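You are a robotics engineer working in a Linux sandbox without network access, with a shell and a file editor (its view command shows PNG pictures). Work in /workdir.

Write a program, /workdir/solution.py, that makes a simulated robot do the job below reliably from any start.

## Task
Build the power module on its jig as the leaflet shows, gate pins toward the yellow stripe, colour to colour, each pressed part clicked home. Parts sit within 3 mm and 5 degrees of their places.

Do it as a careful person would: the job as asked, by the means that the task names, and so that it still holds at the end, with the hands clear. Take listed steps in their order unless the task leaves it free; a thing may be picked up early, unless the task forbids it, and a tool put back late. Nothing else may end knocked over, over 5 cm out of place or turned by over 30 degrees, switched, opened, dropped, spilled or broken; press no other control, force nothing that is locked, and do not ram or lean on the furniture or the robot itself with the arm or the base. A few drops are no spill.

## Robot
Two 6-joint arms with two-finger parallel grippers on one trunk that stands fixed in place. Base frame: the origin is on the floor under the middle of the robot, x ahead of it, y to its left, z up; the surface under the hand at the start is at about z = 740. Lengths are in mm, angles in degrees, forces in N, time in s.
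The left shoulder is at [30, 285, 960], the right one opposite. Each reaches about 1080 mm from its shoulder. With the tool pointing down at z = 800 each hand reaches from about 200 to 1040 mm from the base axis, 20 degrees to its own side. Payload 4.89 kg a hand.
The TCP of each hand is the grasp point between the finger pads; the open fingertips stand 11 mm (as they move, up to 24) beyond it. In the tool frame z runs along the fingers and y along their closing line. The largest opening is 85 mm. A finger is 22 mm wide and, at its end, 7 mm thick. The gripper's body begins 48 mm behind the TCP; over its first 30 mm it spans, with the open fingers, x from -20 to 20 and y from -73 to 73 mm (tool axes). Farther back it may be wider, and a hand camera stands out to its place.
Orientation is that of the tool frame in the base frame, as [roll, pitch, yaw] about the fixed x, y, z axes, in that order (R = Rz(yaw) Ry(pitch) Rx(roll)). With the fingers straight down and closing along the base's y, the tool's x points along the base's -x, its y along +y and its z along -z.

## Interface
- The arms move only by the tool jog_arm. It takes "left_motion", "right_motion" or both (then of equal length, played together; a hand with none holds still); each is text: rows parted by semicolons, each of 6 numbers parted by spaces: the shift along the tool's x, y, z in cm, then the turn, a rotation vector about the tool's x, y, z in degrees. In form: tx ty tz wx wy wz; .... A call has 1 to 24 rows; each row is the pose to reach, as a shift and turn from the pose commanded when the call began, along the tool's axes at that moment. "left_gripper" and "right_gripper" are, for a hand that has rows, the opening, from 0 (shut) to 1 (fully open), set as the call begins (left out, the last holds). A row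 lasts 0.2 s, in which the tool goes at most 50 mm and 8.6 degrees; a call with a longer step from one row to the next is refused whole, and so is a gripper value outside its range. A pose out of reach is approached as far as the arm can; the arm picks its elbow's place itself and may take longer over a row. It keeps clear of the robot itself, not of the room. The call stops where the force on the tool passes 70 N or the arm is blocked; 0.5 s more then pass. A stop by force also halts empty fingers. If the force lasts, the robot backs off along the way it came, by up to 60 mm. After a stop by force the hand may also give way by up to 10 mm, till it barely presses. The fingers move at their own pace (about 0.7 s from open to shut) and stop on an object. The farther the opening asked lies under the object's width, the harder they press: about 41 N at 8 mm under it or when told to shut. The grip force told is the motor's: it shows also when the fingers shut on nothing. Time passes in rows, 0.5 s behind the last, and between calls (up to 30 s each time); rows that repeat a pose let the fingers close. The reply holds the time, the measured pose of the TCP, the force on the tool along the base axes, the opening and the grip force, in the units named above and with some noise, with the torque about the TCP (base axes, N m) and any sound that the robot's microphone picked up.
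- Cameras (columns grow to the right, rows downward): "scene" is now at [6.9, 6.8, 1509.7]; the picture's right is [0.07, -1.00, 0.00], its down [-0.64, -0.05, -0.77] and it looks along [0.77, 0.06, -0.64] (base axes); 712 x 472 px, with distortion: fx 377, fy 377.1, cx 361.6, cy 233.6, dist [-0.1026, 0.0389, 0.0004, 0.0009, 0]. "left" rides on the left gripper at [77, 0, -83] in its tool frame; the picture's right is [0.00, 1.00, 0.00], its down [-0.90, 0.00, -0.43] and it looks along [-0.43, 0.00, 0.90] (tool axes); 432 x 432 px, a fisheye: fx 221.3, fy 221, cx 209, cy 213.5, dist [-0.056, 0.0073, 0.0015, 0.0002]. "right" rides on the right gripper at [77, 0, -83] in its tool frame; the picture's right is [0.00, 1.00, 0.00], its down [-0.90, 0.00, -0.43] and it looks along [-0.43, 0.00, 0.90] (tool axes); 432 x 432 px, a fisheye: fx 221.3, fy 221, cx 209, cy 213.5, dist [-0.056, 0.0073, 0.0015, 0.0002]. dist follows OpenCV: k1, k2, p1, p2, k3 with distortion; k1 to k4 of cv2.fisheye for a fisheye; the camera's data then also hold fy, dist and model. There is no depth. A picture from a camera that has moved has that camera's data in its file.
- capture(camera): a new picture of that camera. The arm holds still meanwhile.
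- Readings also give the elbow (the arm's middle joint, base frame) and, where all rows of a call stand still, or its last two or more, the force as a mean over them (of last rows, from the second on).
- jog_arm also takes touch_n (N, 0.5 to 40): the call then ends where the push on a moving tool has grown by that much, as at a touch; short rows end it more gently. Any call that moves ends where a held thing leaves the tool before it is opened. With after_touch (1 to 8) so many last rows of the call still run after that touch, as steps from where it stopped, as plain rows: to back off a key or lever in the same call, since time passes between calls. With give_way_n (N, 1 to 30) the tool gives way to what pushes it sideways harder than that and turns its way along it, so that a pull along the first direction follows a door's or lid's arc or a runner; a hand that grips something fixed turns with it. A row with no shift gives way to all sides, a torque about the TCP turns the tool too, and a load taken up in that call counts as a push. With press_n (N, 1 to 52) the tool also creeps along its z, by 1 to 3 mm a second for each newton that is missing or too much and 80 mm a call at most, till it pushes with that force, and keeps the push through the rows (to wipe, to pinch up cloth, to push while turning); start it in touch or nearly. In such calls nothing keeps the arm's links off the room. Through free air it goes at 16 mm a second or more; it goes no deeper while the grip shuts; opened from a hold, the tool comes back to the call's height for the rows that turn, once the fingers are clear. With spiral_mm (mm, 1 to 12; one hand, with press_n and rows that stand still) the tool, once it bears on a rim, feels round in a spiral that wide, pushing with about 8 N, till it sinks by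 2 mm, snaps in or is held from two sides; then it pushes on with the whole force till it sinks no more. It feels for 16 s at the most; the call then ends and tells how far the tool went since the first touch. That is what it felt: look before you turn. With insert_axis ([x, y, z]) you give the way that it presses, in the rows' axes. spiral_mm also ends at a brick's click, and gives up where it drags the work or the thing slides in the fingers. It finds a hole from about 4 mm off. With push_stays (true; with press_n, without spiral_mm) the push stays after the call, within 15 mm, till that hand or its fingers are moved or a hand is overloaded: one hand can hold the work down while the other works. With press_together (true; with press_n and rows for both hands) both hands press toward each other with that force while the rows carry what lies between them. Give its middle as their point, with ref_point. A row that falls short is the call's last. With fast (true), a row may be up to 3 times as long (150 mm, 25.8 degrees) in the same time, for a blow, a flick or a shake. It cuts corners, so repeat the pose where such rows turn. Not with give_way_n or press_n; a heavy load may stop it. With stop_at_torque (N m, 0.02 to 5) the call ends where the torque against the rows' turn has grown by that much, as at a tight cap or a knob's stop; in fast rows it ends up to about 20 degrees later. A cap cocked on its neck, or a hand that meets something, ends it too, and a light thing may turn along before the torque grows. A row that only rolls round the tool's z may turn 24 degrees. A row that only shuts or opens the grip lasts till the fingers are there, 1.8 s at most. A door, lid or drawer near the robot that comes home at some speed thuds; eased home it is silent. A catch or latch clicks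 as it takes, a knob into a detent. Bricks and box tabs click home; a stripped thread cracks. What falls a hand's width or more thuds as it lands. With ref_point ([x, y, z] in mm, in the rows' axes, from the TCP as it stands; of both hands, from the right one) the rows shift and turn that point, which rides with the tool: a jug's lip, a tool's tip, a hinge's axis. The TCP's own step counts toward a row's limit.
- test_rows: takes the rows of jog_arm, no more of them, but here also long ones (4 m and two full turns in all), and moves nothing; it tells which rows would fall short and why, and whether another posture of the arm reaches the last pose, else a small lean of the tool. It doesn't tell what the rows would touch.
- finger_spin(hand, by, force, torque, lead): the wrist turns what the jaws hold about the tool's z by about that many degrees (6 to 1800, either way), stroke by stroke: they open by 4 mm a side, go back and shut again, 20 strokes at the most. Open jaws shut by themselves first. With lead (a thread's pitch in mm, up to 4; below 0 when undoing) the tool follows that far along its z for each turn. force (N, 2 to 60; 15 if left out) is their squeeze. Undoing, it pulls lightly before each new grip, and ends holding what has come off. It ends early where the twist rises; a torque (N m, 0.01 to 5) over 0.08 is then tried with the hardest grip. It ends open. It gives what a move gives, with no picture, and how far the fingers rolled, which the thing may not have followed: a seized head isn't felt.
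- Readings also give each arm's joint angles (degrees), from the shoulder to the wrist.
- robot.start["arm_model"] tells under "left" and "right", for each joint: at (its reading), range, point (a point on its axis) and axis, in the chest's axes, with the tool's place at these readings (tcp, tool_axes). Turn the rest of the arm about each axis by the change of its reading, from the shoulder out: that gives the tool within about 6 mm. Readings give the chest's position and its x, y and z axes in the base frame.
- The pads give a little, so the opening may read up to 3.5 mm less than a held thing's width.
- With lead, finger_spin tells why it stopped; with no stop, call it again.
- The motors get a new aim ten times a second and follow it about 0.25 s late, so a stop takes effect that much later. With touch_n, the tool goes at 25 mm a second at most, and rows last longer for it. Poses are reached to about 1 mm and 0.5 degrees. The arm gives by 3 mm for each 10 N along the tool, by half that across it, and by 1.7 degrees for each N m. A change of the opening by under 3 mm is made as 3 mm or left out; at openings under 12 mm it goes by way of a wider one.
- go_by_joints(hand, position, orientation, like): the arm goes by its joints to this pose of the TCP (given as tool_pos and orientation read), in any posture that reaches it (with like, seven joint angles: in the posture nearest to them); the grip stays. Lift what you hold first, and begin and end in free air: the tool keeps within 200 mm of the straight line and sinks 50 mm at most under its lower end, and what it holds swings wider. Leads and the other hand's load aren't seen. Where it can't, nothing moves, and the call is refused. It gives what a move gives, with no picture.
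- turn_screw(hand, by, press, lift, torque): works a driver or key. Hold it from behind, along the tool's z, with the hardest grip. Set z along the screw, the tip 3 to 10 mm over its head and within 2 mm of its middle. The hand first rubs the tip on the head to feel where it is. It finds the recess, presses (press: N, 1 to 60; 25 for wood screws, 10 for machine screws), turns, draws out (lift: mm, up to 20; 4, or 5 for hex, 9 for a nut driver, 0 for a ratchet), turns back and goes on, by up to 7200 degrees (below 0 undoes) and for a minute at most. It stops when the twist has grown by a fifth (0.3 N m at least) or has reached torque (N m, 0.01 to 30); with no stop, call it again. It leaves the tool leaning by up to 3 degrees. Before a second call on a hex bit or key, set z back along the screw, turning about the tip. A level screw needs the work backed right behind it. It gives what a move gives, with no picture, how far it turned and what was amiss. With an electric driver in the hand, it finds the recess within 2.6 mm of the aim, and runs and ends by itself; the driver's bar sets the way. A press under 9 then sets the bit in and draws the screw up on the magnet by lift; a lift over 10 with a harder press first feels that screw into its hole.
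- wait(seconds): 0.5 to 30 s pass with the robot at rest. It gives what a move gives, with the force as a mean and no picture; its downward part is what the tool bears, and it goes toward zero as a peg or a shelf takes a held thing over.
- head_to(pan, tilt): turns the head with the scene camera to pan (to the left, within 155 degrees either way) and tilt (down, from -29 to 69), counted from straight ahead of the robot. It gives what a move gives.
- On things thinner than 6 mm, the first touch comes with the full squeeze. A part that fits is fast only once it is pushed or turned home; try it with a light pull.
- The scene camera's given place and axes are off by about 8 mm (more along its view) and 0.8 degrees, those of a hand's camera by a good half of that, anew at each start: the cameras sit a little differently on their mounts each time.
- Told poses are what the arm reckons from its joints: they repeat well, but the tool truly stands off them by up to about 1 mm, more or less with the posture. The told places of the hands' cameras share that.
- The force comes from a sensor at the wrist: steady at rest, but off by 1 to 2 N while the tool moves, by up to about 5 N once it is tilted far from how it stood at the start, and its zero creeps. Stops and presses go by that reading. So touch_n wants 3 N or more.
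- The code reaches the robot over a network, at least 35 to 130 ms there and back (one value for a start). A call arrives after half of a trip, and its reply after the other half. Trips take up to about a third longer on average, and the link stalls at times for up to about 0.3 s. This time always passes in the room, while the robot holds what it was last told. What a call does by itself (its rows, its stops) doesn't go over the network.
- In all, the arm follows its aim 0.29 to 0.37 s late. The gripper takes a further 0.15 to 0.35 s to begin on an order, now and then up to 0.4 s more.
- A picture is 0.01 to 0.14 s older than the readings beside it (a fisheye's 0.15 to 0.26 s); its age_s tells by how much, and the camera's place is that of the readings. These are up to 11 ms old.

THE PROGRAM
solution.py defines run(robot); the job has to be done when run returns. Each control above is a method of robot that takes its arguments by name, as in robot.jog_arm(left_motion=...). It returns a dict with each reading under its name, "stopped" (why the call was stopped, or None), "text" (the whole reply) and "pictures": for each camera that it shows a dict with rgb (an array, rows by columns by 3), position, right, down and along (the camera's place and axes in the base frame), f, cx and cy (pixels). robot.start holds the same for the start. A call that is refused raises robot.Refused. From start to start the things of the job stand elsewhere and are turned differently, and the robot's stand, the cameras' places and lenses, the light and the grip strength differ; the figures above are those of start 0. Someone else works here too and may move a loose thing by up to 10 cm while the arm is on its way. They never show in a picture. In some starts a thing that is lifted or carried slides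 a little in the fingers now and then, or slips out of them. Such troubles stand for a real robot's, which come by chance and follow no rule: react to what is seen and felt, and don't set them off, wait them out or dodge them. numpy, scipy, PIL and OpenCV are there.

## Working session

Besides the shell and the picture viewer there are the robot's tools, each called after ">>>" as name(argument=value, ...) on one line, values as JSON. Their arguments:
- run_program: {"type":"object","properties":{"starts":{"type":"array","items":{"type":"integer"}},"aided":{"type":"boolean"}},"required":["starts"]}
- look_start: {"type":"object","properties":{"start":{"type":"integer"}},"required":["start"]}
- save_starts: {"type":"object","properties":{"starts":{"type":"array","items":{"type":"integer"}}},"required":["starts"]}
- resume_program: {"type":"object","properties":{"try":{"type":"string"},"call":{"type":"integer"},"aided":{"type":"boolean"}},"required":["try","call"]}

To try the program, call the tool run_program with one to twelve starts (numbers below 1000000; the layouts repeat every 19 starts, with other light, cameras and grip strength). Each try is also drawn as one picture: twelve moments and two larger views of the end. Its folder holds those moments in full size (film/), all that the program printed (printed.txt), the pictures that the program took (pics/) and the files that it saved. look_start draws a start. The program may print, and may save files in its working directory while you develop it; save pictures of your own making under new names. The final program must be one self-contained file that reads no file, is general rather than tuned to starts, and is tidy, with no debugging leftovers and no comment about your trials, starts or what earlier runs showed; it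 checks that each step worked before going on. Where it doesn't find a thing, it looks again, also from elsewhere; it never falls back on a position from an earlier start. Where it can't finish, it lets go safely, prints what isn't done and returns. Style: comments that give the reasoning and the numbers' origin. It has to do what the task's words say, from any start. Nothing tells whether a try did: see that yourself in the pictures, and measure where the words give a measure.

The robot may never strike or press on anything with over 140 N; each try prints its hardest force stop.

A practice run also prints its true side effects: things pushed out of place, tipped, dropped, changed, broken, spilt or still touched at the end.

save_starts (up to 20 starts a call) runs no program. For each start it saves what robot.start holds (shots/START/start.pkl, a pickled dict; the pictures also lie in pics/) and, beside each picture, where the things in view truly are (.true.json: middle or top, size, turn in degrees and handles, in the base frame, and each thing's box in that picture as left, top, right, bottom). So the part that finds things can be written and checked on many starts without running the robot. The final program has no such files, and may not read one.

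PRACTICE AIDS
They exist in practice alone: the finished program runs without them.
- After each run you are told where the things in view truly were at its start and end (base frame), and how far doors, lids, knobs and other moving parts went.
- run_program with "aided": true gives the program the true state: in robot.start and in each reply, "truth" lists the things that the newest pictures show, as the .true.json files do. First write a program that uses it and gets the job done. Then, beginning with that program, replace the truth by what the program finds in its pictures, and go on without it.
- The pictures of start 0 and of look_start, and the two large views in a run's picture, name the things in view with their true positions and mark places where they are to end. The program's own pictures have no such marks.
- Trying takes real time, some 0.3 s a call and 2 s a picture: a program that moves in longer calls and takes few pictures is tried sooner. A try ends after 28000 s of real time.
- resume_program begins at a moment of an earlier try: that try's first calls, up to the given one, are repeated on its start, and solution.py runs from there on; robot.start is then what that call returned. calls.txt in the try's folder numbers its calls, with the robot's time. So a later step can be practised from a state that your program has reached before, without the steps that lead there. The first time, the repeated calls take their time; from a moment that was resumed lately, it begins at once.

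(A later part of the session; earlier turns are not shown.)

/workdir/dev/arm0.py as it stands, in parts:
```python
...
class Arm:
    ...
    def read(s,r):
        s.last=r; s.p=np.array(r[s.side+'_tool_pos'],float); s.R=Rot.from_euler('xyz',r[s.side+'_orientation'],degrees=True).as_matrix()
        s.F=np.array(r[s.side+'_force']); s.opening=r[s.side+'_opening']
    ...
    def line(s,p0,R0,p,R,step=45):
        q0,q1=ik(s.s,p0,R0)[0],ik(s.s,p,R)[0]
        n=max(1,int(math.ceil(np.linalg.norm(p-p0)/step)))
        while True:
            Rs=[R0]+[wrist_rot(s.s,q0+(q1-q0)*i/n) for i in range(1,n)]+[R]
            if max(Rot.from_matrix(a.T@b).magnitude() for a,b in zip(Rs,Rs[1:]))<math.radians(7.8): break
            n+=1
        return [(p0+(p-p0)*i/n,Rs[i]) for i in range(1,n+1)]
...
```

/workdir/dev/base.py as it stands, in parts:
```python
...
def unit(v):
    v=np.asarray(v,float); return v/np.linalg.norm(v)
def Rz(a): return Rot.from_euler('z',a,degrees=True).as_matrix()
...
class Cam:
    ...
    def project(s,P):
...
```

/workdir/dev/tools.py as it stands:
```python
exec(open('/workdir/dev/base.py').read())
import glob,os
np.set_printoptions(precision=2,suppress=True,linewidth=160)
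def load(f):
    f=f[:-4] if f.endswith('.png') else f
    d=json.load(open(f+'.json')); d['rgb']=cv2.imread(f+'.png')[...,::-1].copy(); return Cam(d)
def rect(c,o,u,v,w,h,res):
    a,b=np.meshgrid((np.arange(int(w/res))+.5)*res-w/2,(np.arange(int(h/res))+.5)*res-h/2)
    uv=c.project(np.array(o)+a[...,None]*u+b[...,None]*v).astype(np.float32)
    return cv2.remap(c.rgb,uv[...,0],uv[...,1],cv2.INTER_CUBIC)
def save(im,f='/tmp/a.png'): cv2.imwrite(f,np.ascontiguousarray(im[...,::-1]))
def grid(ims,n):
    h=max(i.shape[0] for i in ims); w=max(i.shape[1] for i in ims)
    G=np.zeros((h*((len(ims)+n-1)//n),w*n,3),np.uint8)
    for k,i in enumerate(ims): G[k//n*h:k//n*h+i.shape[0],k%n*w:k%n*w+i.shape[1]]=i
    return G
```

>>> run_program(starts=[0,2,6,8], aided=true)

```text
start 0: the program ran to its end; ended at 79 s after 53 calls; force stops 0; side effects: none; picture: runs/007_start0/film.png
truly, at the start (base frame, mm): module baseplate middle [913.0, 289.0, 754.0], turned -87.0 degrees; case frame middle [813.0, 197.0, 749.0], turned 96.0 degrees; die substrate middle [683.0, 438.0, 758.0], turned 170.0 degrees; die substrate middle [722.0, 284.0, 758.0], turned -38.0 degrees; die substrate middle [668.0, -7.0, 758.0], turned 166.0 degrees; corner bushing middle [751.0, -63.0, 747.0], turned -153.0 degrees; corner bushing middle [686.0, -175.0, 747.0], turned -27.0 degrees; corner bushing middle [978.0, -259.0, 747.0], turned 71.0 degrees; gate pin header middle [935.0, -116.0, 743.0], turned 177.0 degrees; gate pin header middle [627.0, -441.0, 743.0], turned -7.0 degrees; gate pin header middle [880.0, -479.0, 743.0], turned 52.0 degrees; red supply terminal middle [788.0, -199.0, 759.0], turned -103.0 degrees; blue supply terminal middle [698.0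, -300.0, 759.0], turned -75.0 degrees; module lid middle [890.0, -351.0, 755.0], turned -126.0 degrees; orange lug cover middle [690.0, -240.0, 745.0], turned -156.0 degrees; green lug cover middle [906.0, -163.0, 745.0], turned 105.0 degrees
truly, at the end (base frame, mm): module baseplate middle [913.0, 289.0, 754.0], turned -87.0 degrees; case frame middle [813.0, 197.0, 749.0], turned 96.0 degrees; die substrate middle [683.0, 438.0, 758.0], turned 170.0 degrees; die substrate middle [722.0, 284.0, 758.0], turned -38.0 degrees; die substrate middle [668.0, -7.0, 758.0], turned 166.0 degrees; corner bushing middle [751.0, -63.0, 747.0], turned -153.0 degrees; corner bushing middle [686.0, -175.0, 747.0], turned -27.0 degrees; corner bushing middle [976.0, 0.0, 747.0], turned 111.0 degrees; corner bushing middle [978.0, -259.0, 747.0], turned 71.0 degrees; gate pin header middle [935.0, -116.0, 743.0], turned 177.0 degrees; gate pin header middle [627.0, -441.0, 743.0], turned -7.0 degrees; gate pin header middle [880.0, -479.0, 743.0], turned 52.0 degrees; red supply terminal middle [788.0, -199.0, 759.0], turned -103.0 degrees; blue supply terminal middle [698.0, -300.0, 759.0], turned -75.0 degrees; module lid middle [890.0, -351.0, 755.0], turned -126.0 degrees; orange lug cover middle [690.0, -240.0, 745.0], turned -156.0 degrees
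.1
right [830.8 -71.7 814.9] [830.5 -71.4 814.8] 0.188 70.0
right [869.1 -45.  814.8] [869.1 -44.9 814.3] 0.161 74.4
dict_keys(['stopped', 'text', 'taken', 'truth', 'pictures']) [{'name': 'module baseplate', 'centre': [913.0, 289.0, 754.0], 'size': [194.0, 52.0, 5.0], 'yaw': -87.0, 'tilt': 0, 'foot_top_z': [752.0, 757.0]}, {'name': 'case frame', 'centre': [813.0, 197.0, 749.0], 'size': [201.0, 59.0, 18.0], 'yaw': 96.0, 'tilt': 0, 'foot_top_z': [740.0, 758.0]}, {'name': 'die substrate', 'centre': [683.0, 438.0, 758.0], 'size': [38.0, 42.0, 37.0], 'yaw': 170.0, 'tilt': 0, 'foot_top_z': [740.0, 777.0]}, {'name': 'die substrate', 'centre': [722.0, 284.0, 758.0], 'size': [38.0, 42.0, 37.0], 'yaw': -38.0, 'tilt': 0, 'foot_top_z': [740.0, 777.0]}, {'name': 'die substrate', 'centre': [668.0, -7.0, 758.0], 'size': [38.0, 42.0, 37.0], 'yaw': 166.0, 'tilt': 0, 'foot_top_z': [740.0, 777.0]}, {'name': 'corner bushing', 'centre': [751.0, -63.0, 747.0], 'size': [14.0, 13.0, 18.0], 'yaw': -153.0, 'tilt': 90, 'foot_top_z': [740.0, 753.0]}, {'name': 'corner bushing', 'centre': [686.0, -175.0, 747.0], 'size': [14.0, 13.0, 18.0], 'yaw': -27.0, 'tilt': 90, 'foot_top_z': [740.0, 753.0]}, {'name': 'corner bushing', 'centre': [976.0, 0.0, 747.0], 'size': [14.0, 13.0, 18.0], 'yaw': 111.0, 'tilt': 90, 'foot_top_z': [740.0, 753.0]}, {'name': 'corner bushing', 'centre': [978.0, -259.0, 747.0], 'size': [14.0, 13.0, 18.0], 'yaw': 71.0, 'tilt': 90, 'foot_top_z': [740.0, 753.0]}, {'name': 'gate pin header', 'centre': [935.0, -116.0, 743.0], 'size': [18.0, 7.0, 26.0], 'yaw': 177.0, 'tilt': 90, 'foot_top_z': [740.0, 747.0]}, {'name': 'gate pin header', 'centre': [627.0, -441.0, 743.0], 'size': [18.0, 7.0, 26.0], 'yaw': -7.0, 'tilt': 90, 'foot_top_z': [740.0, 747.0]}, {'name': 'gate pin header', 'centre':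 [880.0, -479.0, 743.0], 'size': [18.0, 7.0, 26.0], 'yaw': 52.0, 'tilt': 90, 'foot_top_z': [740.0, 747.0]}, {'name': 'red supply terminal', 'centre': [788.0, -199.0, 759.0], 'size': [8.0, 18.0, 38.0], 'yaw': -103.0, 'tilt': 0, 'foot_top_z': [740.0, 778.0]}, {'name': 'blue supply terminal', 'centre': [698.0, -300.0, 759.0], 'size': [8.0, 18.0, 38.0], 'yaw': -75.0, 'tilt': 0, 'foot_top_z': [740.0, 778.0]}, {'name': 'module lid', 'centre': [890.0, -351.0, 755.0], 'size': [125.0, 47.0, 6.0], 'yaw': -126.0, 'tilt': 0, 'foot_top_z': [752.0, 758.0]}, {'name': 'orange lug cover', 'centre': [690.0, -240.0, 745.0], 'size': [22.0, 11.0, 19.0], 'yaw': -156.0, 'tilt': 90, 'foot_top_z': [740.0, 751.0]}]

start 2: the program ran to its end; ended at 75 s after 53 calls; force stops 0; side effects: none; picture: runs/007_start2/film.png
truly, at the start (base frame, mm): module baseplate middle [944.0, 327.0, 754.0], turned -119.0 degrees; case frame middle [807.0, 311.0, 749.0], turned 84.0 degrees; die substrate middle [703.0, 429.0, 758.0], turned -159.0 degrees; die substrate middle [744.0, 160.0, 758.0], turned -17.0 degrees; die substrate middle [689.0, 22.0, 758.0], turned 97.0 degrees; corner bushing middle [678.0, 290.0, 747.0], turned -63.0 degrees; corner bushing middle [707.0, -56.0, 747.0], turned 149.0 degrees; corner bushing middle [742.0, -154.0, 747.0], turned -112.0 degrees; corner bushing middle [747.0, -47.0, 747.0], turned 94.0 degrees; gate pin header middle [869.0, -497.0, 743.0], turned -51.0 degrees; gate pin header middle [713.0, -309.0, 743.0], turned 79.0 degrees; gate pin header middle [822.0, -328.0, 743.0], turned 47.0 degrees; red supply terminal middle [798.0, -133.0, 759.0], turned -94.0 degrees; blue supply terminal middle [666.0, -203.0, 759.0],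 turned -109.0 degrees; module lid middle [916.0, -257.0, 755.0], turned -102.0 degrees; orange lug cover middle [650.0, -413.0, 745.0], turned 136.0 degrees
truly, at the end (base frame, mm): module baseplate middle [944.0, 327.0, 754.0], turned -119.0 degrees; case frame middle [807.0, 311.0, 749.0], turned 84.0 degrees; die substrate middle [703.0, 429.0, 758.0], turned -159.0 degrees; die substrate middle [744.0, 160.0, 758.0], turned -17.0 degrees; die substrate middle [689.0, 22.0, 758.0], turned 97.0 degrees; corner bushing middle [678.0, 290.0, 747.0], turned -63.0 degrees; corner bushing middle [707.0, -56.0, 747.0], turned 149.0 degrees; corner bushing middle [742.0, -154.0, 747.0], turned -112.0 degrees; corner bushing middle [747.0, -47.0, 747.0], turned 94.0 degrees; gate pin header middle [869.0, -497.0, 743.0], turned -51.0 degrees; gate pin header middle [713.0, -309.0, 743.0], turned 79.0 degrees; gate pin header middle [822.0, -328.0, 743.0], turned 47.0 degrees; red supply terminal middle [798.0, -133.0, 759.0], turned -94.0 degrees; blue supply terminal middle [666.0, -203.0, 759.0], turned -109.0 degrees; module lid middle [916.0, -257.0, 755.0], turned -102.0 degrees; orange lug cover middle [650.0, -413.0, 745.0], turned 136.0 degrees
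2
right [808.8 -10.7 814.9] [808.8 -11.  814.6] 0.235 66.0
right [847.1  16.  814.8] [847.4  16.5 814.3] 0.217 70.3
dict_keys(['stopped', 'text', 'taken', 'truth', 'pictures']) [{'name': 'module baseplate', 'centre': [944.0, 327.0, 754.0], 'size': [194.0, 52.0, 5.0], 'yaw': -119.0, 'tilt': 0, 'foot_top_z': [752.0, 757.0]}, {'name': 'case frame', 'centre': [807.0, 311.0, 749.0], 'size': [201.0, 59.0, 18.0], 'yaw': 84.0, 'tilt': 0, 'foot_top_z': [740.0, 758.0]}, {'name': 'die substrate', 'centre': [703.0, 429.0, 758.0], 'size': [38.0, 42.0, 37.0], 'yaw': -159.0, 'tilt': 0, 'foot_top_z': [740.0, 777.0]}, {'name': 'die substrate', 'centre': [744.0, 160.0, 758.0], 'size': [38.0, 42.0, 37.0], 'yaw': -17.0, 'tilt': 0, 'foot_top_z': [740.0, 777.0]}, {'name': 'die substrate', 'centre': [689.0, 22.0, 758.0], 'size': [38.0, 42.0, 37.0], 'yaw': 97.0, 'tilt': 0, 'foot_top_z': [740.0, 777.0]}, {'name': 'corner bushing', 'centre': [678.0, 290.0, 747.0], 'size': [14.0, 13.0, 18.0], 'yaw': -63.0, 'tilt': 90, 'foot_top_z': [740.0, 753.0]}, {'name': 'corner bushing', 'centre': [707.0, -56.0, 747.0], 'size': [14.0, 13.0, 18.0], 'yaw': 149.0, 'tilt': 90, 'foot_top_z': [740.0, 753.0]}, {'name': 'corner bushing', 'centre': [742.0, -154.0, 747.0], 'size': [14.0, 13.0, 18.0], 'yaw': -112.0, 'tilt': 90, 'foot_top_z': [740.0, 753.0]}, {'name': 'corner bushing', 'centre': [747.0, -47.0, 747.0], 'size': [14.0, 13.0, 18.0], 'yaw': 94.0, 'tilt': 90, 'foot_top_z': [740.0, 753.0]}, {'name': 'gate pin header', 'centre': [869.0, -497.0, 743.0], 'size': [18.0, 7.0, 26.0], 'yaw': -51.0, 'tilt': 90, 'foot_top_z': [740.0, 747.0]}, {'name': 'gate pin header', 'centre': [713.0, -309.0, 743.0], 'size': [18.0, 7.0, 26.0], 'yaw': 79.0, 'tilt': 90, 'foot_top_z': [740.0, 747.0]}, {'name': 'gate pin header', 'centre':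 [822.0, -328.0, 743.0], 'size': [18.0, 7.0, 26.0], 'yaw': 47.0, 'tilt': 90, 'foot_top_z': [740.0, 747.0]}, {'name': 'red supply terminal', 'centre': [798.0, -133.0, 759.0], 'size': [8.0, 18.0, 38.0], 'yaw': -94.0, 'tilt': 0, 'foot_top_z': [740.0, 778.0]}, {'name': 'blue supply terminal', 'centre': [666.0, -203.0, 759.0], 'size': [8.0, 18.0, 38.0], 'yaw': -109.0, 'tilt': 0, 'foot_top_z': [740.0, 778.0]}, {'name': 'module lid', 'centre': [916.0, -257.0, 755.0], 'size': [125.0, 47.0, 6.0], 'yaw': -102.0, 'tilt': 0, 'foot_top_z': [752.0, 758.0]}, {'name': 'orange lug cover', 'centre': [650.0, -413.0, 745.0], 'size': [22.0, 11.0, 19.0], 'yaw': 136.0, 'tilt': 90, 'foot_top_z': [740.0, 751.0]}]

start 6: the program ran to its end; ended at 76 s after 53 calls; force stops 0; side effects: none; picture: runs/007_start6/film.png
truly, at the start (base frame, mm): module baseplate middle [901.0, 368.0, 754.0], turned -107.0 degrees; case frame middle [800.0, 390.0, 749.0], turned -90.0 degrees; die substrate middle [773.0, 554.0, 758.0], turned 138.0 degrees; die substrate middle [929.0, 127.0, 758.0], turned -76.0 degrees; die substrate middle [651.0, 354.0, 758.0], turned 13.0 degrees; corner bushing middle [743.0, 39.0, 747.0], turned 13.0 degrees; corner bushing middle [680.0, -178.0, 747.0], turned -24.0 degrees; corner bushing middle [738.0, 300.0, 747.0], turned 148.0 degrees; corner bushing middle [678.0, -7.0, 747.0], turned -113.0 degrees; gate pin header middle [726.0, 189.0, 743.0], turned -88.0 degrees; gate pin header middle [738.0, -253.0, 743.0], turned 150.0 degrees; gate pin header middle [694.0, -101.0, 743.0], turned 146.0 degrees; red supply terminal middle [789.0, -114.0, 759.0], turned -114.0 degrees; blue supply terminal middle [779.0, -59.0, 759.0],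 turned -62.0 degrees; module lid middle [909.0, -65.0, 755.0], turned -95.0 degrees; orange lug cover middle [844.0, -88.0, 745.0], turned -71.0 degrees
truly, at the end (base frame, mm): module baseplate middle [901.0, 368.0, 754.0], turned -107.0 degrees; case frame middle [800.0, 390.0, 749.0], turned -90.0 degrees; die substrate middle [773.0, 554.0, 758.0], turned 138.0 degrees; die substrate middle [929.0, 127.0, 758.0], turned -76.0 degrees; die substrate middle [651.0, 354.0, 758.0], turned 13.0 degrees; corner bushing middle [743.0, 39.0, 747.0], turned 13.0 degrees; corner bushing middle [680.0, -178.0, 747.0], turned -24.0 degrees; corner bushing middle [738.0, 300.0, 747.0], turned 148.0 degrees; corner bushing middle [678.0, -7.0, 747.0], turned -113.0 degrees; gate pin header middle [726.0, 189.0, 743.0], turned -88.0 degrees; gate pin header middle [738.0, -253.0, 743.0], turned 150.0 degrees; gate pin header middle [694.0, -101.0, 743.0], turned 146.0 degrees; red supply terminal middle [789.0, -114.0, 759.0], turned -114.0 degrees; blue supply terminal middle [779.0, -59.0, 759.0], turned -62.0 degrees; module lid middle [909.0, -65.0, 755.0], turned -95.0 degrees; orange lug cover middle [844.0, -88.0, 745.0], turned -71.0 degrees
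 64.5
right [794.3  52.8 814.9] [794.4  52.  815.4] 0.187 67.2
right [832.6  79.5 814.8] [832.5  79.9 814.5] 0.186 71.6
dict_keys(['stopped', 'text', 'taken', 'truth', 'pictures']) [{'name': 'module baseplate', 'centre': [901.0, 368.0, 754.0], 'size': [194.0, 52.0, 5.0], 'yaw': -107.0, 'tilt': 0, 'foot_top_z': [752.0, 757.0]}, {'name': 'case frame', 'centre': [800.0, 390.0, 749.0], 'size': [201.0, 59.0, 18.0], 'yaw': -90.0, 'tilt': 0, 'foot_top_z': [740.0, 758.0]}, {'name': 'die substrate', 'centre': [773.0, 554.0, 758.0], 'size': [38.0, 42.0, 37.0], 'yaw': 138.0, 'tilt': 0, 'foot_top_z': [740.0, 777.0]}, {'name': 'die substrate', 'centre': [929.0, 127.0, 758.0], 'size': [38.0, 42.0, 37.0], 'yaw': -76.0, 'tilt': 0, 'foot_top_z': [740.0, 777.0]}, {'name': 'die substrate', 'centre': [651.0, 354.0, 758.0], 'size': [38.0, 42.0, 37.0], 'yaw': 13.0, 'tilt': 0, 'foot_top_z': [740.0, 777.0]}, {'name': 'corner bushing', 'centre': [743.0, 39.0, 747.0], 'size': [14.0, 13.0, 18.0], 'yaw': 13.0, 'tilt': 90, 'foot_top_z': [740.0, 753.0]}, {'name': 'corner bushing', 'centre': [680.0, -178.0, 747.0], 'size': [14.0, 13.0, 18.0], 'yaw': -24.0, 'tilt': 90, 'foot_top_z': [740.0, 753.0]}, {'name': 'corner bushing', 'centre': [738.0, 300.0, 747.0], 'size': [14.0, 13.0, 18.0], 'yaw': 148.0, 'tilt': 90, 'foot_top_z': [740.0, 753.0]}, {'name': 'corner bushing', 'centre': [678.0, -7.0, 747.0], 'size': [14.0, 13.0, 18.0], 'yaw': -113.0, 'tilt': 90, 'foot_top_z': [740.0, 753.0]}, {'name': 'gate pin header', 'centre': [726.0, 189.0, 743.0], 'size': [18.0, 7.0, 26.0], 'yaw': -88.0, 'tilt': 90, 'foot_top_z': [740.0, 747.0]}, {'name': 'gate pin header', 'centre': [738.0, -253.0, 743.0], 'size': [18.0, 7.0, 26.0], 'yaw': 150.0, 'tilt': 90, 'foot_top_z': [740.0, 747.0]}, {'name': 'gate pin header', 'centre':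 [694.0, -101.0, 743.0], 'size': [18.0, 7.0, 26.0], 'yaw': 146.0, 'tilt': 90, 'foot_top_z': [740.0, 747.0]}, {'name': 'red supply terminal', 'centre': [789.0, -114.0, 759.0], 'size': [8.0, 18.0, 38.0], 'yaw': -114.0, 'tilt': 0, 'foot_top_z': [740.0, 778.0]}, {'name': 'blue supply terminal', 'centre': [779.0, -59.0, 759.0], 'size': [8.0, 18.0, 38.0], 'yaw': -62.0, 'tilt': 0, 'foot_top_z': [740.0, 778.0]}, {'name': 'module lid', 'centre': [909.0, -65.0, 755.0], 'size': [125.0, 47.0, 6.0], 'yaw': -95.0, 'tilt': 0, 'foot_top_z': [752.0, 758.0]}, {'name': 'orange lug cover', 'centre': [844.0, -88.0, 745.0], 'size': [22.0, 11.0, 19.0], 'yaw': -71.0, 'tilt': 90, 'foot_top_z': [740.0, 751.0]}]

start 8: the program ran to its end; ended at 76 s after 53 calls; force stops 0; side effects: none; picture: runs/007_start8/film.png
truly, at the start (base frame, mm): module baseplate middle [915.0, 438.0, 754.0], turned -91.0 degrees; case frame middle [824.0, 410.0, 749.0], turned -93.0 degrees; die substrate middle [716.0, 568.0, 758.0], turned 134.0 degrees; die substrate middle [740.0, 488.0, 758.0], turned -48.0 degrees; die substrate middle [787.0, 219.0, 758.0], turned -7.0 degrees; corner bushing middle [954.0, 22.0, 747.0], turned -168.0 degrees; corner bushing middle [715.0, 264.0, 747.0], turned 164.0 degrees; corner bushing middle [732.0, 138.0, 747.0], turned 166.0 degrees; corner bushing middle [879.0, -49.0, 747.0], turned 142.0 degrees; gate pin header middle [779.0, -110.0, 743.0], turned 92.0 degrees; gate pin header middle [759.0, 15.0, 743.0], turned -60.0 degrees; gate pin header middle [832.0, -142.0, 743.0], turned 61.0 degrees; red supply terminal middle [823.0, -93.0, 759.0], turned -82.0 degrees; blue supply terminal middle [772.0, -162.0, 759.0], turned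 -65.0 degrees; module lid middle [907.0, -202.0, 755.0], turned -87.0 degrees; orange lug cover middle [726.0, -157.0, 745.0], turned 49.0 degrees
truly, at the end (base frame, mm): module baseplate middle [915.0, 438.0, 754.0], turned -91.0 degrees; case frame middle [824.0, 410.0, 749.0], turned -93.0 degrees; die substrate middle [716.0, 568.0, 758.0], turned 134.0 degrees; die substrate middle [740.0, 488.0, 758.0], turned -48.0 degrees; die substrate middle [787.0, 219.0, 758.0], turned -7.0 degrees; corner bushing middle [954.0, 22.0, 747.0], turned -168.0 degrees; corner bushing middle [715.0, 264.0, 747.0], turned 164.0 degrees; corner bushing middle [732.0, 138.0, 747.0], turned 166.0 degrees; corner bushing middle [879.0, -49.0, 747.0], turned 142.0 degrees; gate pin header middle [779.0, -110.0, 743.0], turned 92.0 degrees; gate pin header middle [759.0, 15.0, 743.0], turned -60.0 degrees; gate pin header middle [832.0, -142.0, 743.0], turned 61.0 degrees; red supply terminal middle [823.0, -93.0, 759.0], turned -82.0 degrees; blue supply terminal middle [772.0, -162.0, 759.0], turned -65.0 degrees; module lid middle [907.0, -202.0, 755.0], turned -87.0 degrees; orange lug cover middle [726.0, -157.0, 745.0], turned 49.0 degrees
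5 63.5
right [832.3  61.3 814.9] [832.7  61.3 814.2] 0.197 66.3
right [865.6  85.5 814.8] [865.1  85.8 815.6] 0.193 70.6
dict_keys(['stopped', 'text', 'taken', 'truth', 'pictures']) [{'name': 'module baseplate', 'centre': [915.0, 438.0, 754.0], 'size': [194.0, 52.0, 5.0], 'yaw': -91.0, 'tilt': 0, 'foot_top_z': [752.0, 757.0]}, {'name': 'case frame', 'centre': [824.0, 410.0, 749.0], 'size': [201.0, 59.0, 18.0], 'yaw': -93.0, 'tilt': 0, 'foot_top_z': [740.0, 758.0]}, {'name': 'die substrate', 'centre': [716.0, 568.0, 758.0], 'size': [38.0, 42.0, 37.0], 'yaw': 134.0, 'tilt': 0, 'foot_top_z': [740.0, 777.0]}, {'name': 'die substrate', 'centre': [740.0, 488.0, 758.0], 'size': [38.0, 42.0, 37.0], 'yaw': -48.0, 'tilt': 0, 'foot_top_z': [740.0, 777.0]}, {'name': 'die substrate', 'centre': [787.0, 219.0, 758.0], 'size': [38.0, 42.0, 37.0], 'yaw': -7.0, 'tilt': 0, 'foot_top_z': [740.0, 777.0]}, {'name': 'corner bushing', 'centre': [954.0, 22.0, 747.0], 'size': [14.0, 13.0, 18.0], 'yaw': -168.0, 'tilt': 90, 'foot_top_z': [740.0, 753.0]}, {'name': 'corner bushing', 'centre': [732.0, 138.0, 747.0], 'size': [14.0, 13.0, 18.0], 'yaw': 166.0, 'tilt': 90, 'foot_top_z': [740.0, 753.0]}, {'name': 'corner bushing', 'centre': [879.0, -49.0, 747.0], 'size': [14.0, 13.0, 18.0], 'yaw': 142.0, 'tilt': 90, 'foot_top_z': [740.0, 753.0]}, {'name': 'gate pin header', 'centre': [779.0, -110.0, 743.0], 'size': [18.0, 7.0, 26.0], 'yaw': 92.0, 'tilt': 90, 'foot_top_z': [740.0, 747.0]}, {'name': 'gate pin header', 'centre': [759.0, 15.0, 743.0], 'size': [18.0, 7.0, 26.0], 'yaw': -60.0, 'tilt': 90, 'foot_top_z': [740.0, 747.0]}, {'name': 'gate pin header', 'centre': [832.0, -142.0, 743.0], 'size': [18.0, 7.0, 26.0], 'yaw': 61.0, 'tilt': 90, 'foot_top_z': [740.0, 747.0]}, {'name': 'red supply terminal', 'centre':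 [823.0, -93.0, 759.0], 'size': [8.0, 18.0, 38.0], 'yaw': -82.0, 'tilt': 0, 'foot_top_z': [740.0, 778.0]}, {'name': 'blue supply terminal', 'centre': [772.0, -162.0, 759.0], 'size': [8.0, 18.0, 38.0], 'yaw': -65.0, 'tilt': 0, 'foot_top_z': [740.0, 778.0]}, {'name': 'module lid', 'centre': [907.0, -202.0, 755.0], 'size': [125.0, 47.0, 6.0], 'yaw': -87.0, 'tilt': 0, 'foot_top_z': [752.0, 758.0]}, {'name': 'orange lug cover', 'centre': [726.0, -157.0, 745.0], 'size': [22.0, 11.0, 19.0], 'yaw': 49.0, 'tilt': 90, 'foot_top_z': [740.0, 751.0]}, {'name': 'green lug cover', 'centre': [846.0, -247.0, 745.0], 'size': [22.0, 11.0, 19.0], 'yaw': 159.0, 'tilt': 90, 'foot_top_z': [740.0, 751.0]}]
```

```bash
ls /workdir/runs/*/cal.pkl
```

```text
/workdir/runs/007_start0/cal.pkl
/workdir/runs/007_start2/cal.pkl
/workdir/runs/007_start6/cal.pkl
/workdir/runs/007_start8/cal.pkl
```

View /tmp/a.png

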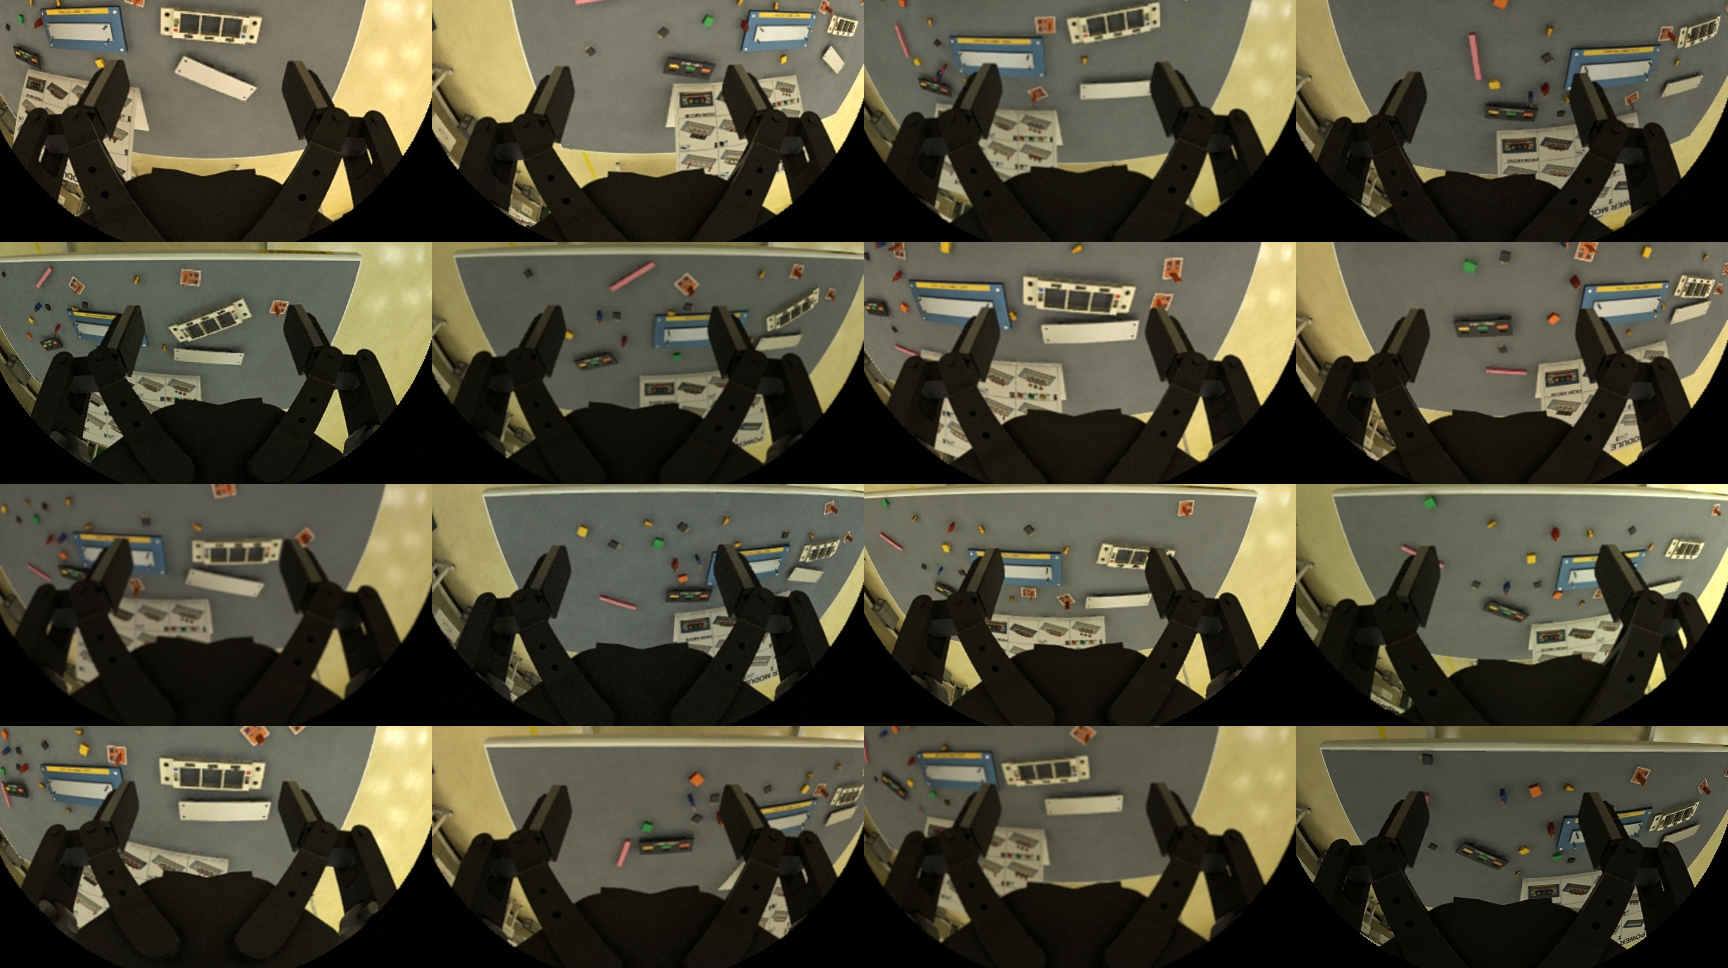

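```bash
cd /workdir; cat > /tmp/t.py <<'EOF'
exec(open('dev/tools.py').read())
J,log=pickle.load(open('runs/007_start2/cal.pkl','rb'))
ims=[]
for side,p,t,_ in log:
    c=Cam(p); R=Rot.from_euler('xyz',t[side+'_orientation'],degrees=True).as_matrix()
    print(side,R.T@(c.pos-t[side+'_tool_pos']),Rot.from_matrix(R.T@c.R).as_euler('xyz',degrees=True),t[side+'_opening'],t[side+'_force'],t['time'],p['age_s'])
    ims.append(c.rgb)
save(grid(ims[:8]+ims[11:15],4))
print(log[0][1]['position'],log[0][2].keys())
EOF
python3 /tmp/t.py
```

```text
left [ 77.44  -0.41 -82.07] [-25.48   0.02  90.  ] 85.1 [0.2, -0.1, 0.0] 7.7 0.202
left [ 77.16  -0.46 -81.84] [-25.55   0.02  89.99] 60.5 [0.0, 0.0, -0.5] 9.2 0.22
left [ 77.21  -0.51 -81.97] [-25.53  -0.    89.99] 40.5 [-0.1, -0.7, 0.0] 10.9 0.195
left [ 77.23  -0.25 -82.01] [-25.45  -0.01  90.03] 20.5 [-2.0, -0.2, -0.4] 12.8 0.202
left [ 77.63  -0.51 -82.37] [-25.5   -0.02  90.  ] 2.9 [2.2, -1.6, 0.6] 15.3 0.199
left [ 77.33  -0.5  -82.08] [-25.51  -0.    89.97] 85.1 [0.5, -0.6, 0.0] 18.2 0.195
left [ 77.15  -0.65 -81.79] [-25.48  -0.03  89.97] 85.1 [0.0, -1.0, 0.4] 20.9 0.222
left [ 77.2   -0.33 -81.96] [-25.45  -0.    90.03] 85.1 [0.1, -0.9, -0.3] 27.5 0.217
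left [ 77.29  -0.33 -81.92] [-25.5    0.01  90.01] 85.1 [-0.1, -0.7, 0.4] 30.2 0.2
left [ 77.1   -0.43 -82.05] [-25.49  -0.01  90.02] 85.1 [-0.4, -1.0, -0.5] 34.7 0.215
left [ 77.1   -0.43 -82.05] [-25.49  -0.01  90.02] 85.1 [-0.4, -1.0, -0.5] 34.7 0.218
right [ 77.86   0.8  -82.74] [-25.5    0.03  90.04] 85.1 [0.3, 0.2, 0.2] 43.4 0.217
right [ 77.86   0.6  -82.94] [-25.49  -0.01  90.04] 60.5 [-0.1, -0.1, 0.3] 44.9 0.225
right [ 77.83   0.39 -82.86] [-25.53   0.    90.01] 40.5 [0.8, -0.2, 0.0] 46.6 0.21
right [ 77.52   0.46 -82.37] [-25.5   -0.01  90.01] 20.5 [0.3, 0.8, -0.5] 48.5 0.241
right [ 77.79   0.46 -82.78] [-25.53   0.04  90.02] 2.4 [1.8, -0.6, 0.6] 51.0 0.214
right [ 77.95   0.25 -82.27] [-25.53   0.    89.99] 85.1 [1.3, 0.2, 0.5] 53.9 0.231
right [ 77.54   0.89 -83.01] [-25.49  -0.01  90.05] 85.1 [1.3, -0.5, 0.5] 56.6 0.237
right [ 77.53   0.6  -82.7 ] [-25.51   0.05  90.04] 85.1 [0.3, 0.0, 0.4] 63.2 0.219
right [ 77.77   0.47 -82.64] [-25.52   0.03  90.02] 85.1 [0.7, -0.3, 0.4] 66.0 0.235
right [ 77.78   0.62 -82.92] [-25.54   0.03  89.97] 85.1 [0.2, -0.1, 0.5] 70.3 0.217
right [ 77.78   0.62 -82.92] [-25.54   0.03  89.98] 85.1 [0.2, -0.1, 0.5] 70.3 0.22
[734.6  35.4 904.2] dict_keys(['stopped', 'text', 'time', 'left_tool_pos', 'left_orientation', 'left_force', 'left_mean force', 'left_moment', 'left_opening', 'left_finger_force', 'left_joint angles', 'left_elbow', 'right_tool_pos', 'right_orientation', 'right_force', 'right_mean force', 'right_moment', 'right_opening', 'right_finger_force', 'right_joint angles', 'right_elbow', "left joints allow a turn about the tool's z of", 'chest position', 'chest axes', 'head pan, tilt', 'truth', 'pictures'])
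```

View /tmp/a.png

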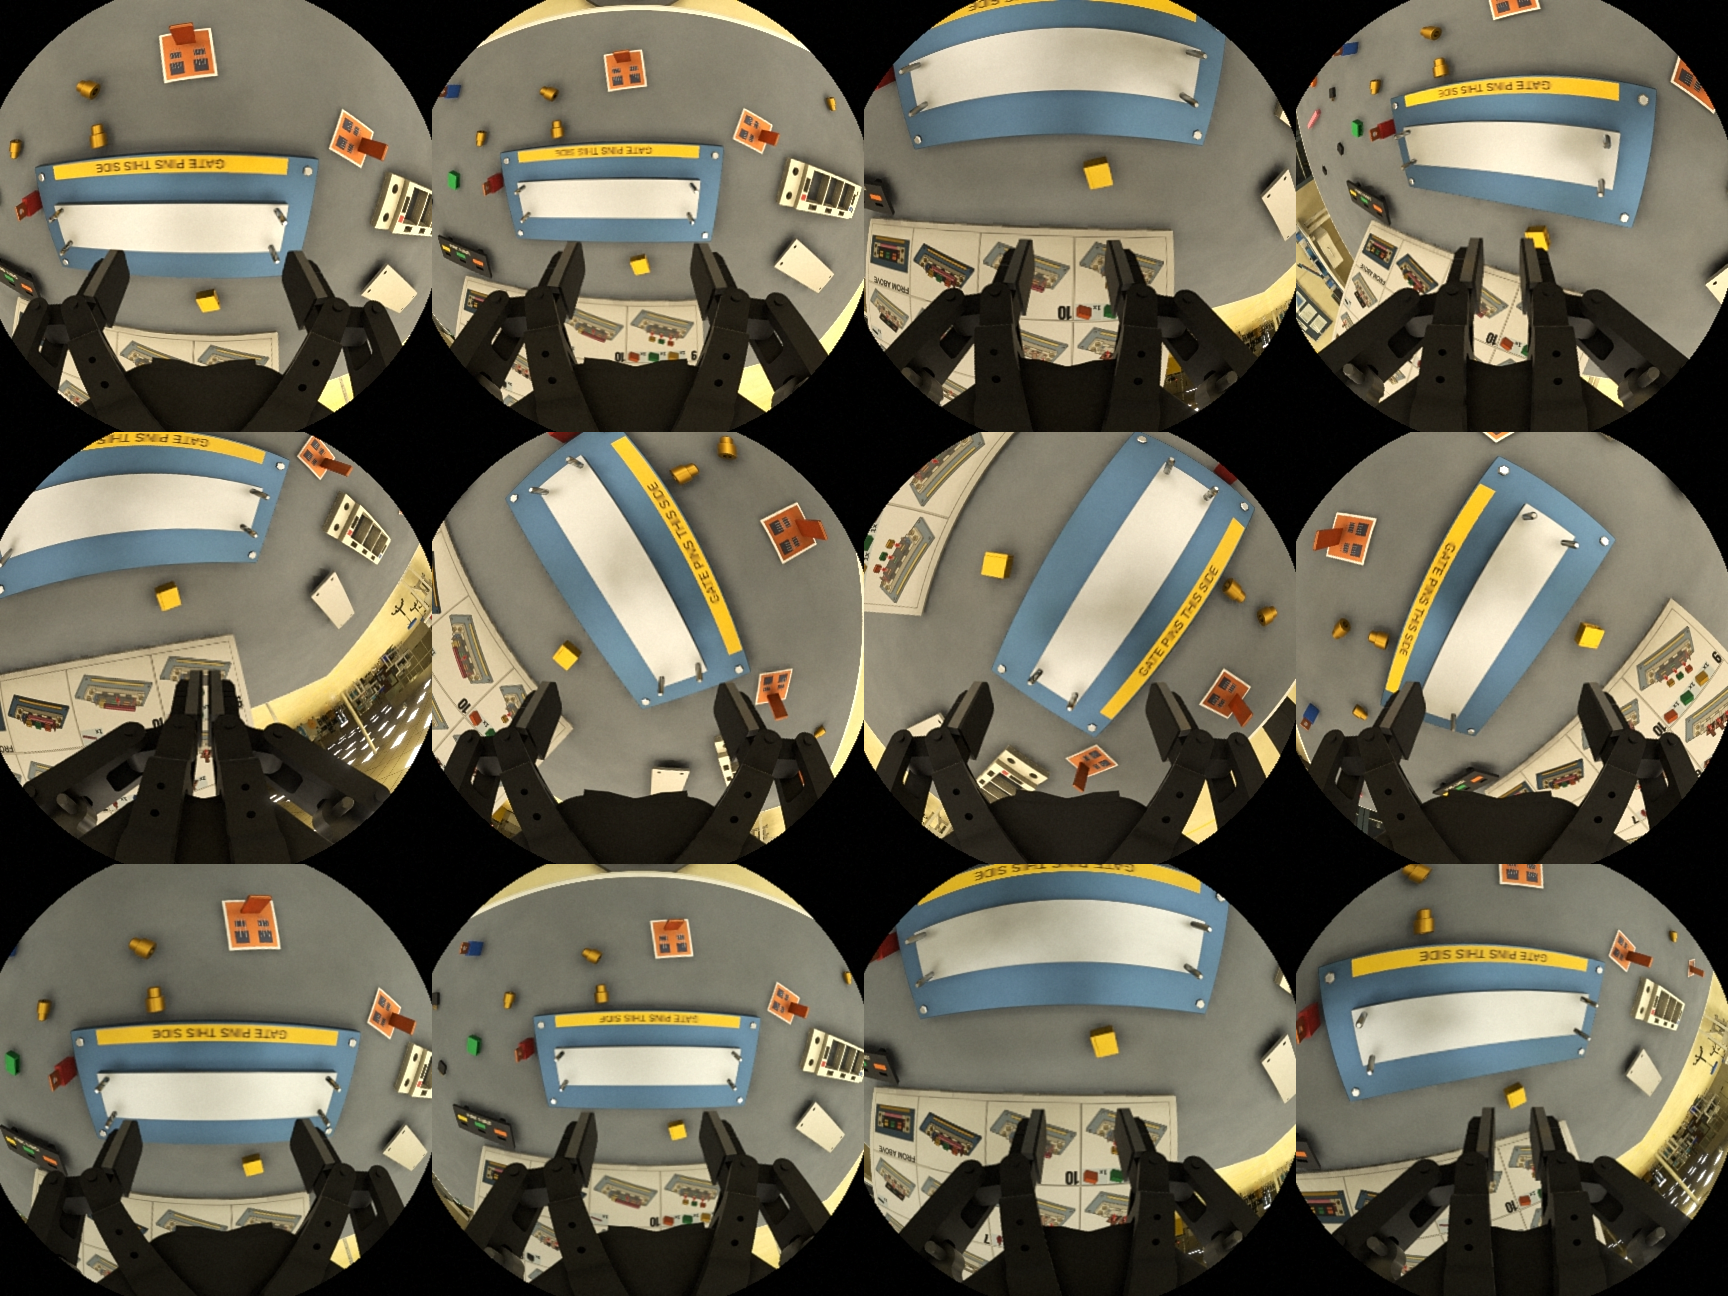

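```bash
cd /workdir; cat > dev/ba.py <<'EOF'
exec(open('/workdir/dev/tools.py').read())
from scipy.optimize import least_squares
import copy
def rv(v): return cv2.Rodrigues(np.radians(np.asarray(v,float)))[0]
def corrected(c,x):
    d=copy.copy(c); d.pos=c.pos+c.R@x[:3]; d.R=c.R@rv(x[3:6]); return d
def rect_edges(cx,cy,w,h,z,n=(24,6),m=3):
    P=[];T=[];N=[]
    for sg in (-1,1):
        t=np.linspace(-1,1,n[0]); P.append(np.c_[cx+t*(w/2-m),0*t+cy+sg*h/2,0*t+z]); T+=[[1,0,0]]*n[0]; N+=[[0,sg,0]]*n[0]
        t=np.linspace(-1,1,n[1]); P.append(np.c_[0*t+cx+sg*w/2,cy+t*(h/2-m),0*t+z]); T+=[[0,1,0]]*n[1]; N+=[[sg,0,0]]*n[1]
    return np.vstack(P),np.array(T,float),np.array(N,float)
def search(c,P,T,N,r,pol=None):
    uv=c.project(P); t=c.project(P+T*.1)-uv; t/=np.linalg.norm(t,axis=1,keepdims=True); n=np.c_[-t[:,1],t[:,0]]
    n*=np.sign(((c.project(P+N*.1)-uv)*n).sum(1))[:,None]
    s=np.arange(-r-1.5,r+1.51,.25); img=c.rgb.astype(np.float32)
    prof=0
    for o in (-1,0,1):
        g=(uv[:,None]+s[None,:,None]*n[:,None]+o*t[:,None]).astype(np.float32); prof=prof+cv2.remap(img,g[...,0],g[...,1],cv2.INTER_CUBIC)/3
    d=prof[:,:-6]-prof[:,6:]; s=s[3:-3]
    m=np.linalg.norm(d,axis=2) if pol is None else (d*pol[:,None]).sum(2)
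    k=np.clip(m.argmax(1),2,len(s)-3); i=np.arange(len(k)); a,b,cc=m[i,k-2],m[i,k],m[i,k+2]
    off=s[k]+.25*(a-cc)/np.minimum(a-2*b+cc,-1e-6)
    ok=(np.abs(off)<r)&(b>12)&(np.hypot(uv[:,0]-216,uv[:,1]-216)<215)&(uv.min(1)>r+2)&(uv.max(1)<430-r)
    return uv+off[:,None]*n,n,ok,b
EOF
cat > /tmp/t.py <<'EOF'
exec(open('dev/ba.py').read())
import sys
def model(g):
    a=rect_edges(0,0,g[0],g[1],g[2]); b=rect_edges(0,g[3],g[4],g[5],g[6])
    pol=np.r_[[unit([1,.7,.3])]*len(a[0]),[unit([1,.5,-.6])]*len(b[0])]
    return [np.vstack(x) for x in zip(a,b)]+[pol]
for st in (0,2,6,8):
  J,log=pickle.load(open(f'runs/007_start{st}/cal.pkl','rb'))
  for side in ('left','right'):
    cams=[Cam(p) for s,p,t,_ in log if s==side][:10]
    x=np.r_[np.zeros(6),J[0],J[1],740,-90, 188,42,16,-45,200,12,8]
    def world(x):
        P,T,N,pol=model(x[10:]); R=Rz(x[9]); return P@R.T+x[6:9],T@R.T,N@R.T,pol
    for r,free in ((14,[6,7,9]),(12,[0,1,2,3,4,5,6,7,9]),(8,[0,1,2,3,4,5,6,7,9]),(6,None),(3,None),(2,None),(1.5,None)):
        free=free or [i for i in range(17) if i!=8]
        P,T,N,pol=world(x); obs=[search(corrected(c,x),P,T,N,r,pol) for c in cams]
        def res(y):
            z=x.copy(); z[free]=y; P=world(z)[0]
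            return np.concatenate([((corrected(c,z).project(P)-o[0])*o[1]).sum(1)[o[2]&(o[3]>25)] for c,o in zip(cams,obs)])
        s=least_squares(res,x[free],loss='cauchy',f_scale=r/5); x[free]=s.x
    e=res(s.x); print(st,side,x,'med',np.median(np.abs(e)).round(3),len(e))
EOF
python3 /tmp/t.py
```

```text
0 left [  2.88  -2.15 -10.3   -0.21  -0.1   -0.23 850.74 -50.52 740.   -90.01 205.66  48.19   9.52 -47.14 193.96   9.46  17.64] med 0.144 543
0 right [  1.18   2.99   2.81   0.19   0.17   0.   851.16 -49.77 740.   -90.1  207.04  47.75   9.45 -50.88 193.93   3.3   18.27] med 0.114 487
2 left [  1.91   2.78   5.47   0.03   0.33  -0.29 820.29   0.34 740.   -90.   194.3   41.74  17.15 -48.2  190.53  12.39   9.88] med 0.139 1052
2 right [ -5.35  -0.33   2.61  -0.1    0.27   0.23 820.1   -0.08 740.   -90.12 193.71  41.72  18.82 -48.06 190.22  12.39  11.41] med 0.151 1090
6 left [  1.5    5.15  -1.51   0.05   0.33  -0.28 819.86 100.23 740.   -89.82 194.64  42.1   17.34 -48.19 190.77  12.67  10.08] med 0.118 1117
6 right [  0.02   0.64  -1.97  -0.35  -0.36   0.43 820.07  89.89 740.   -89.86 193.94  41.73  17.67 -48.1  211.03  12.37  10.35] med 0.149 976
8 left [  1.94   3.7   -8.71   0.    -0.18  -0.2  835.58  99.86 740.   -89.84 191.81  40.68   9.38 -43.09 204.65  21.93   2.78] med 0.197 322
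8 right [ -2.88   3.07   0.5   -0.01  -0.2    0.61 836.48  99.47 740.   -90.63 192.58  42.33   9.35 -43.98 204.91  22.33   2.53] med 0.246 319
```

```bash
cd /workdir; cat > /tmp/t.py <<'EOF'
exec(open('dev/ba.py').read())
def model(g):
    a=rect_edges(0,0,g[0],g[1],g[2]); b=rect_edges(0,g[3],g[4],g[5],g[6])
    pol=np.r_[[unit([1,.7,.3])]*len(a[0]),[unit([1,.5,-.6])]*len(b[0])]
    return [np.vstack(x) for x in zip(a,b)]+[pol]
out={}
for st,J in ((0,(850,-50)),(2,(820,0)),(6,(820,100)),(8,(850,100))):
  _,log=pickle.load(open(f'runs/007_start{st}/cal.pkl','rb'))
  for side in ('left','right'):
    cams=[Cam(p) for s,p,t,_ in log if s==side][:10]
    x=np.r_[np.zeros(6),J[0],J[1],740,-90, 194,42,18,-48,190,12,10]
    def world(x):
        P,T,N,pol=model(x[10:]); R=Rz(x[9]); return P@R.T+x[6:9],T@R.T,N@R.T,pol
    for r,free in ((14,[0,1,2]),(12,[0,1,2,3,4,5]),(8,[0,1,2,3,4,5,6,7,9]),(6,[0,1,2,3,4,5,6,7,9]),(3,None),(2,None),(1.5,None)):
        free=free or [i for i in range(17) if i!=8]
        P,T,N,pol=world(x); obs=[search(corrected(c,x),P,T,N,r,pol) for c in cams]
        def res(y):
            z=x.copy(); z[free]=y; P=world(z)[0]
            return np.concatenate([((corrected(c,z).project(P)-o[0])*o[1]).sum(1)[o[2]&(o[3]>25)] for c,o in zip(cams,obs)])
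        s=least_squares(res,x[free],loss='cauchy',f_scale=r/5); x[free]=s.x
    e=res(s.x); print(st,side,x,'med',np.median(np.abs(e)).round(3),len(e)); out[st,side]=x
    # per view jig shift
    sh=[]
    for c,o in zip(cams,obs):
        def r2(y): return ((corrected(c,x).project(P+y)-o[0])*o[1]).sum(1)[o[2]&(o[3]>25)]
        sh.append(least_squares(r2,np.zeros(3),loss='cauchy',f_scale=.3).x)
    print('    rms per-view shift',np.std(sh,0))
pickle.dump(out,open('dev/cal.pkl','wb'))
ims=[]
for st in (0,2):
  _,log=pickle.load(open(f'runs/007_start{st}/cal.pkl','rb'))
  for k in (0,2,4,11):
    side,p,t,_=log[k]; c=corrected(Cam(p),out[st,side]); c0=Cam(p)
    Rt=c0.R@Rot.from_euler('xyz',[-25.5,0,90],degrees=True).as_matrix().T; pt=c0.pos-Rt@np.array([77.5,0,-82.4])
    im=rect(c,pt+Rt@[11,0,0],Rt[:,1],-Rt[:,2],130,70,.15)
    for z in range(-30,31,10): cv2.line(im,(0,int((35-z)/.15)),(im.shape[1],int((35-z)/.15)),(255,0,255) if z==0 else (0,160,160),1)
    for y in (-t[side+'_opening']/2,t[side+'_opening']/2): cv2.line(im,(int((65+y)/.15),0),(int((65+y)/.15),500),(255,0,0),1)
    ims.append((255*(im/255.)**.6).astype(np.uint8))
save(grid(ims[:6],2))
EOF
python3 /tmp/t.py
```

```text
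0 left [  2.86  -2.21 -10.34  -0.24  -0.1   -0.22 855.95 -45.48 740.   -90.02 194.44  37.79   9.55 -55.15 183.8    3.89  17.71] med 0.146 527
    rms per-view shift [0.21 0.59 0.36]
0 right [  1.27   3.01   2.82   0.19   0.14  -0.03 853.43 -55.33 740.   -90.07 218.23  43.19   9.49 -49.41 183.25  10.79  18.26] med 0.117 463
    rms per-view shift [0.12 0.31 0.32]
2 left [  1.91   2.78   5.47   0.03   0.33  -0.29 820.29   0.34 740.   -90.   194.3   41.74  17.15 -48.2  190.54  12.39   9.88] med 0.14 1052
    rms per-view shift [0.11 0.1  0.14]
2 right [ -5.35  -0.33   2.61  -0.1    0.27   0.23 820.1   -0.08 740.   -90.12 193.71  41.72  18.82 -48.06 190.22  12.39  11.41] med 0.15 1090
    rms per-view shift [0.14 0.22 0.28]
6 left [  1.5    5.15  -1.5    0.05   0.33  -0.28 819.86 100.23 740.   -89.82 194.64  42.1   17.34 -48.19 190.77  12.67  10.08] med 0.117 1117
    rms per-view shift [0.09 0.11 0.17]
6 right [ -0.03   0.36  -1.76  -0.39  -0.33   0.4  820.15 100.3  740.   -89.82 194.26  41.8   17.16 -48.18 190.69  12.39   9.76] med 0.134 1133
    rms per-view shift [0.1  0.12 0.27]
8 left [ -1.67  -6.66  19.95   0.44   1.87  -2.88 852.65  97.16 740.   -86.7  202.32  48.24  13.12 -49.03 190.4   12.11  11.48] med 0.173 179
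    rms per-view shift [22.32 33.21 28.3 ]
8 right [  4.39 -14.4   -1.64   0.29   0.88  -0.6  854.13 109.78 740.   -89.23 195.03  41.98   8.   -47.95 194.64  12.67  -1.56] med 0.266 682
    rms per-view shift [ 1.61 17.83  3.55]
```

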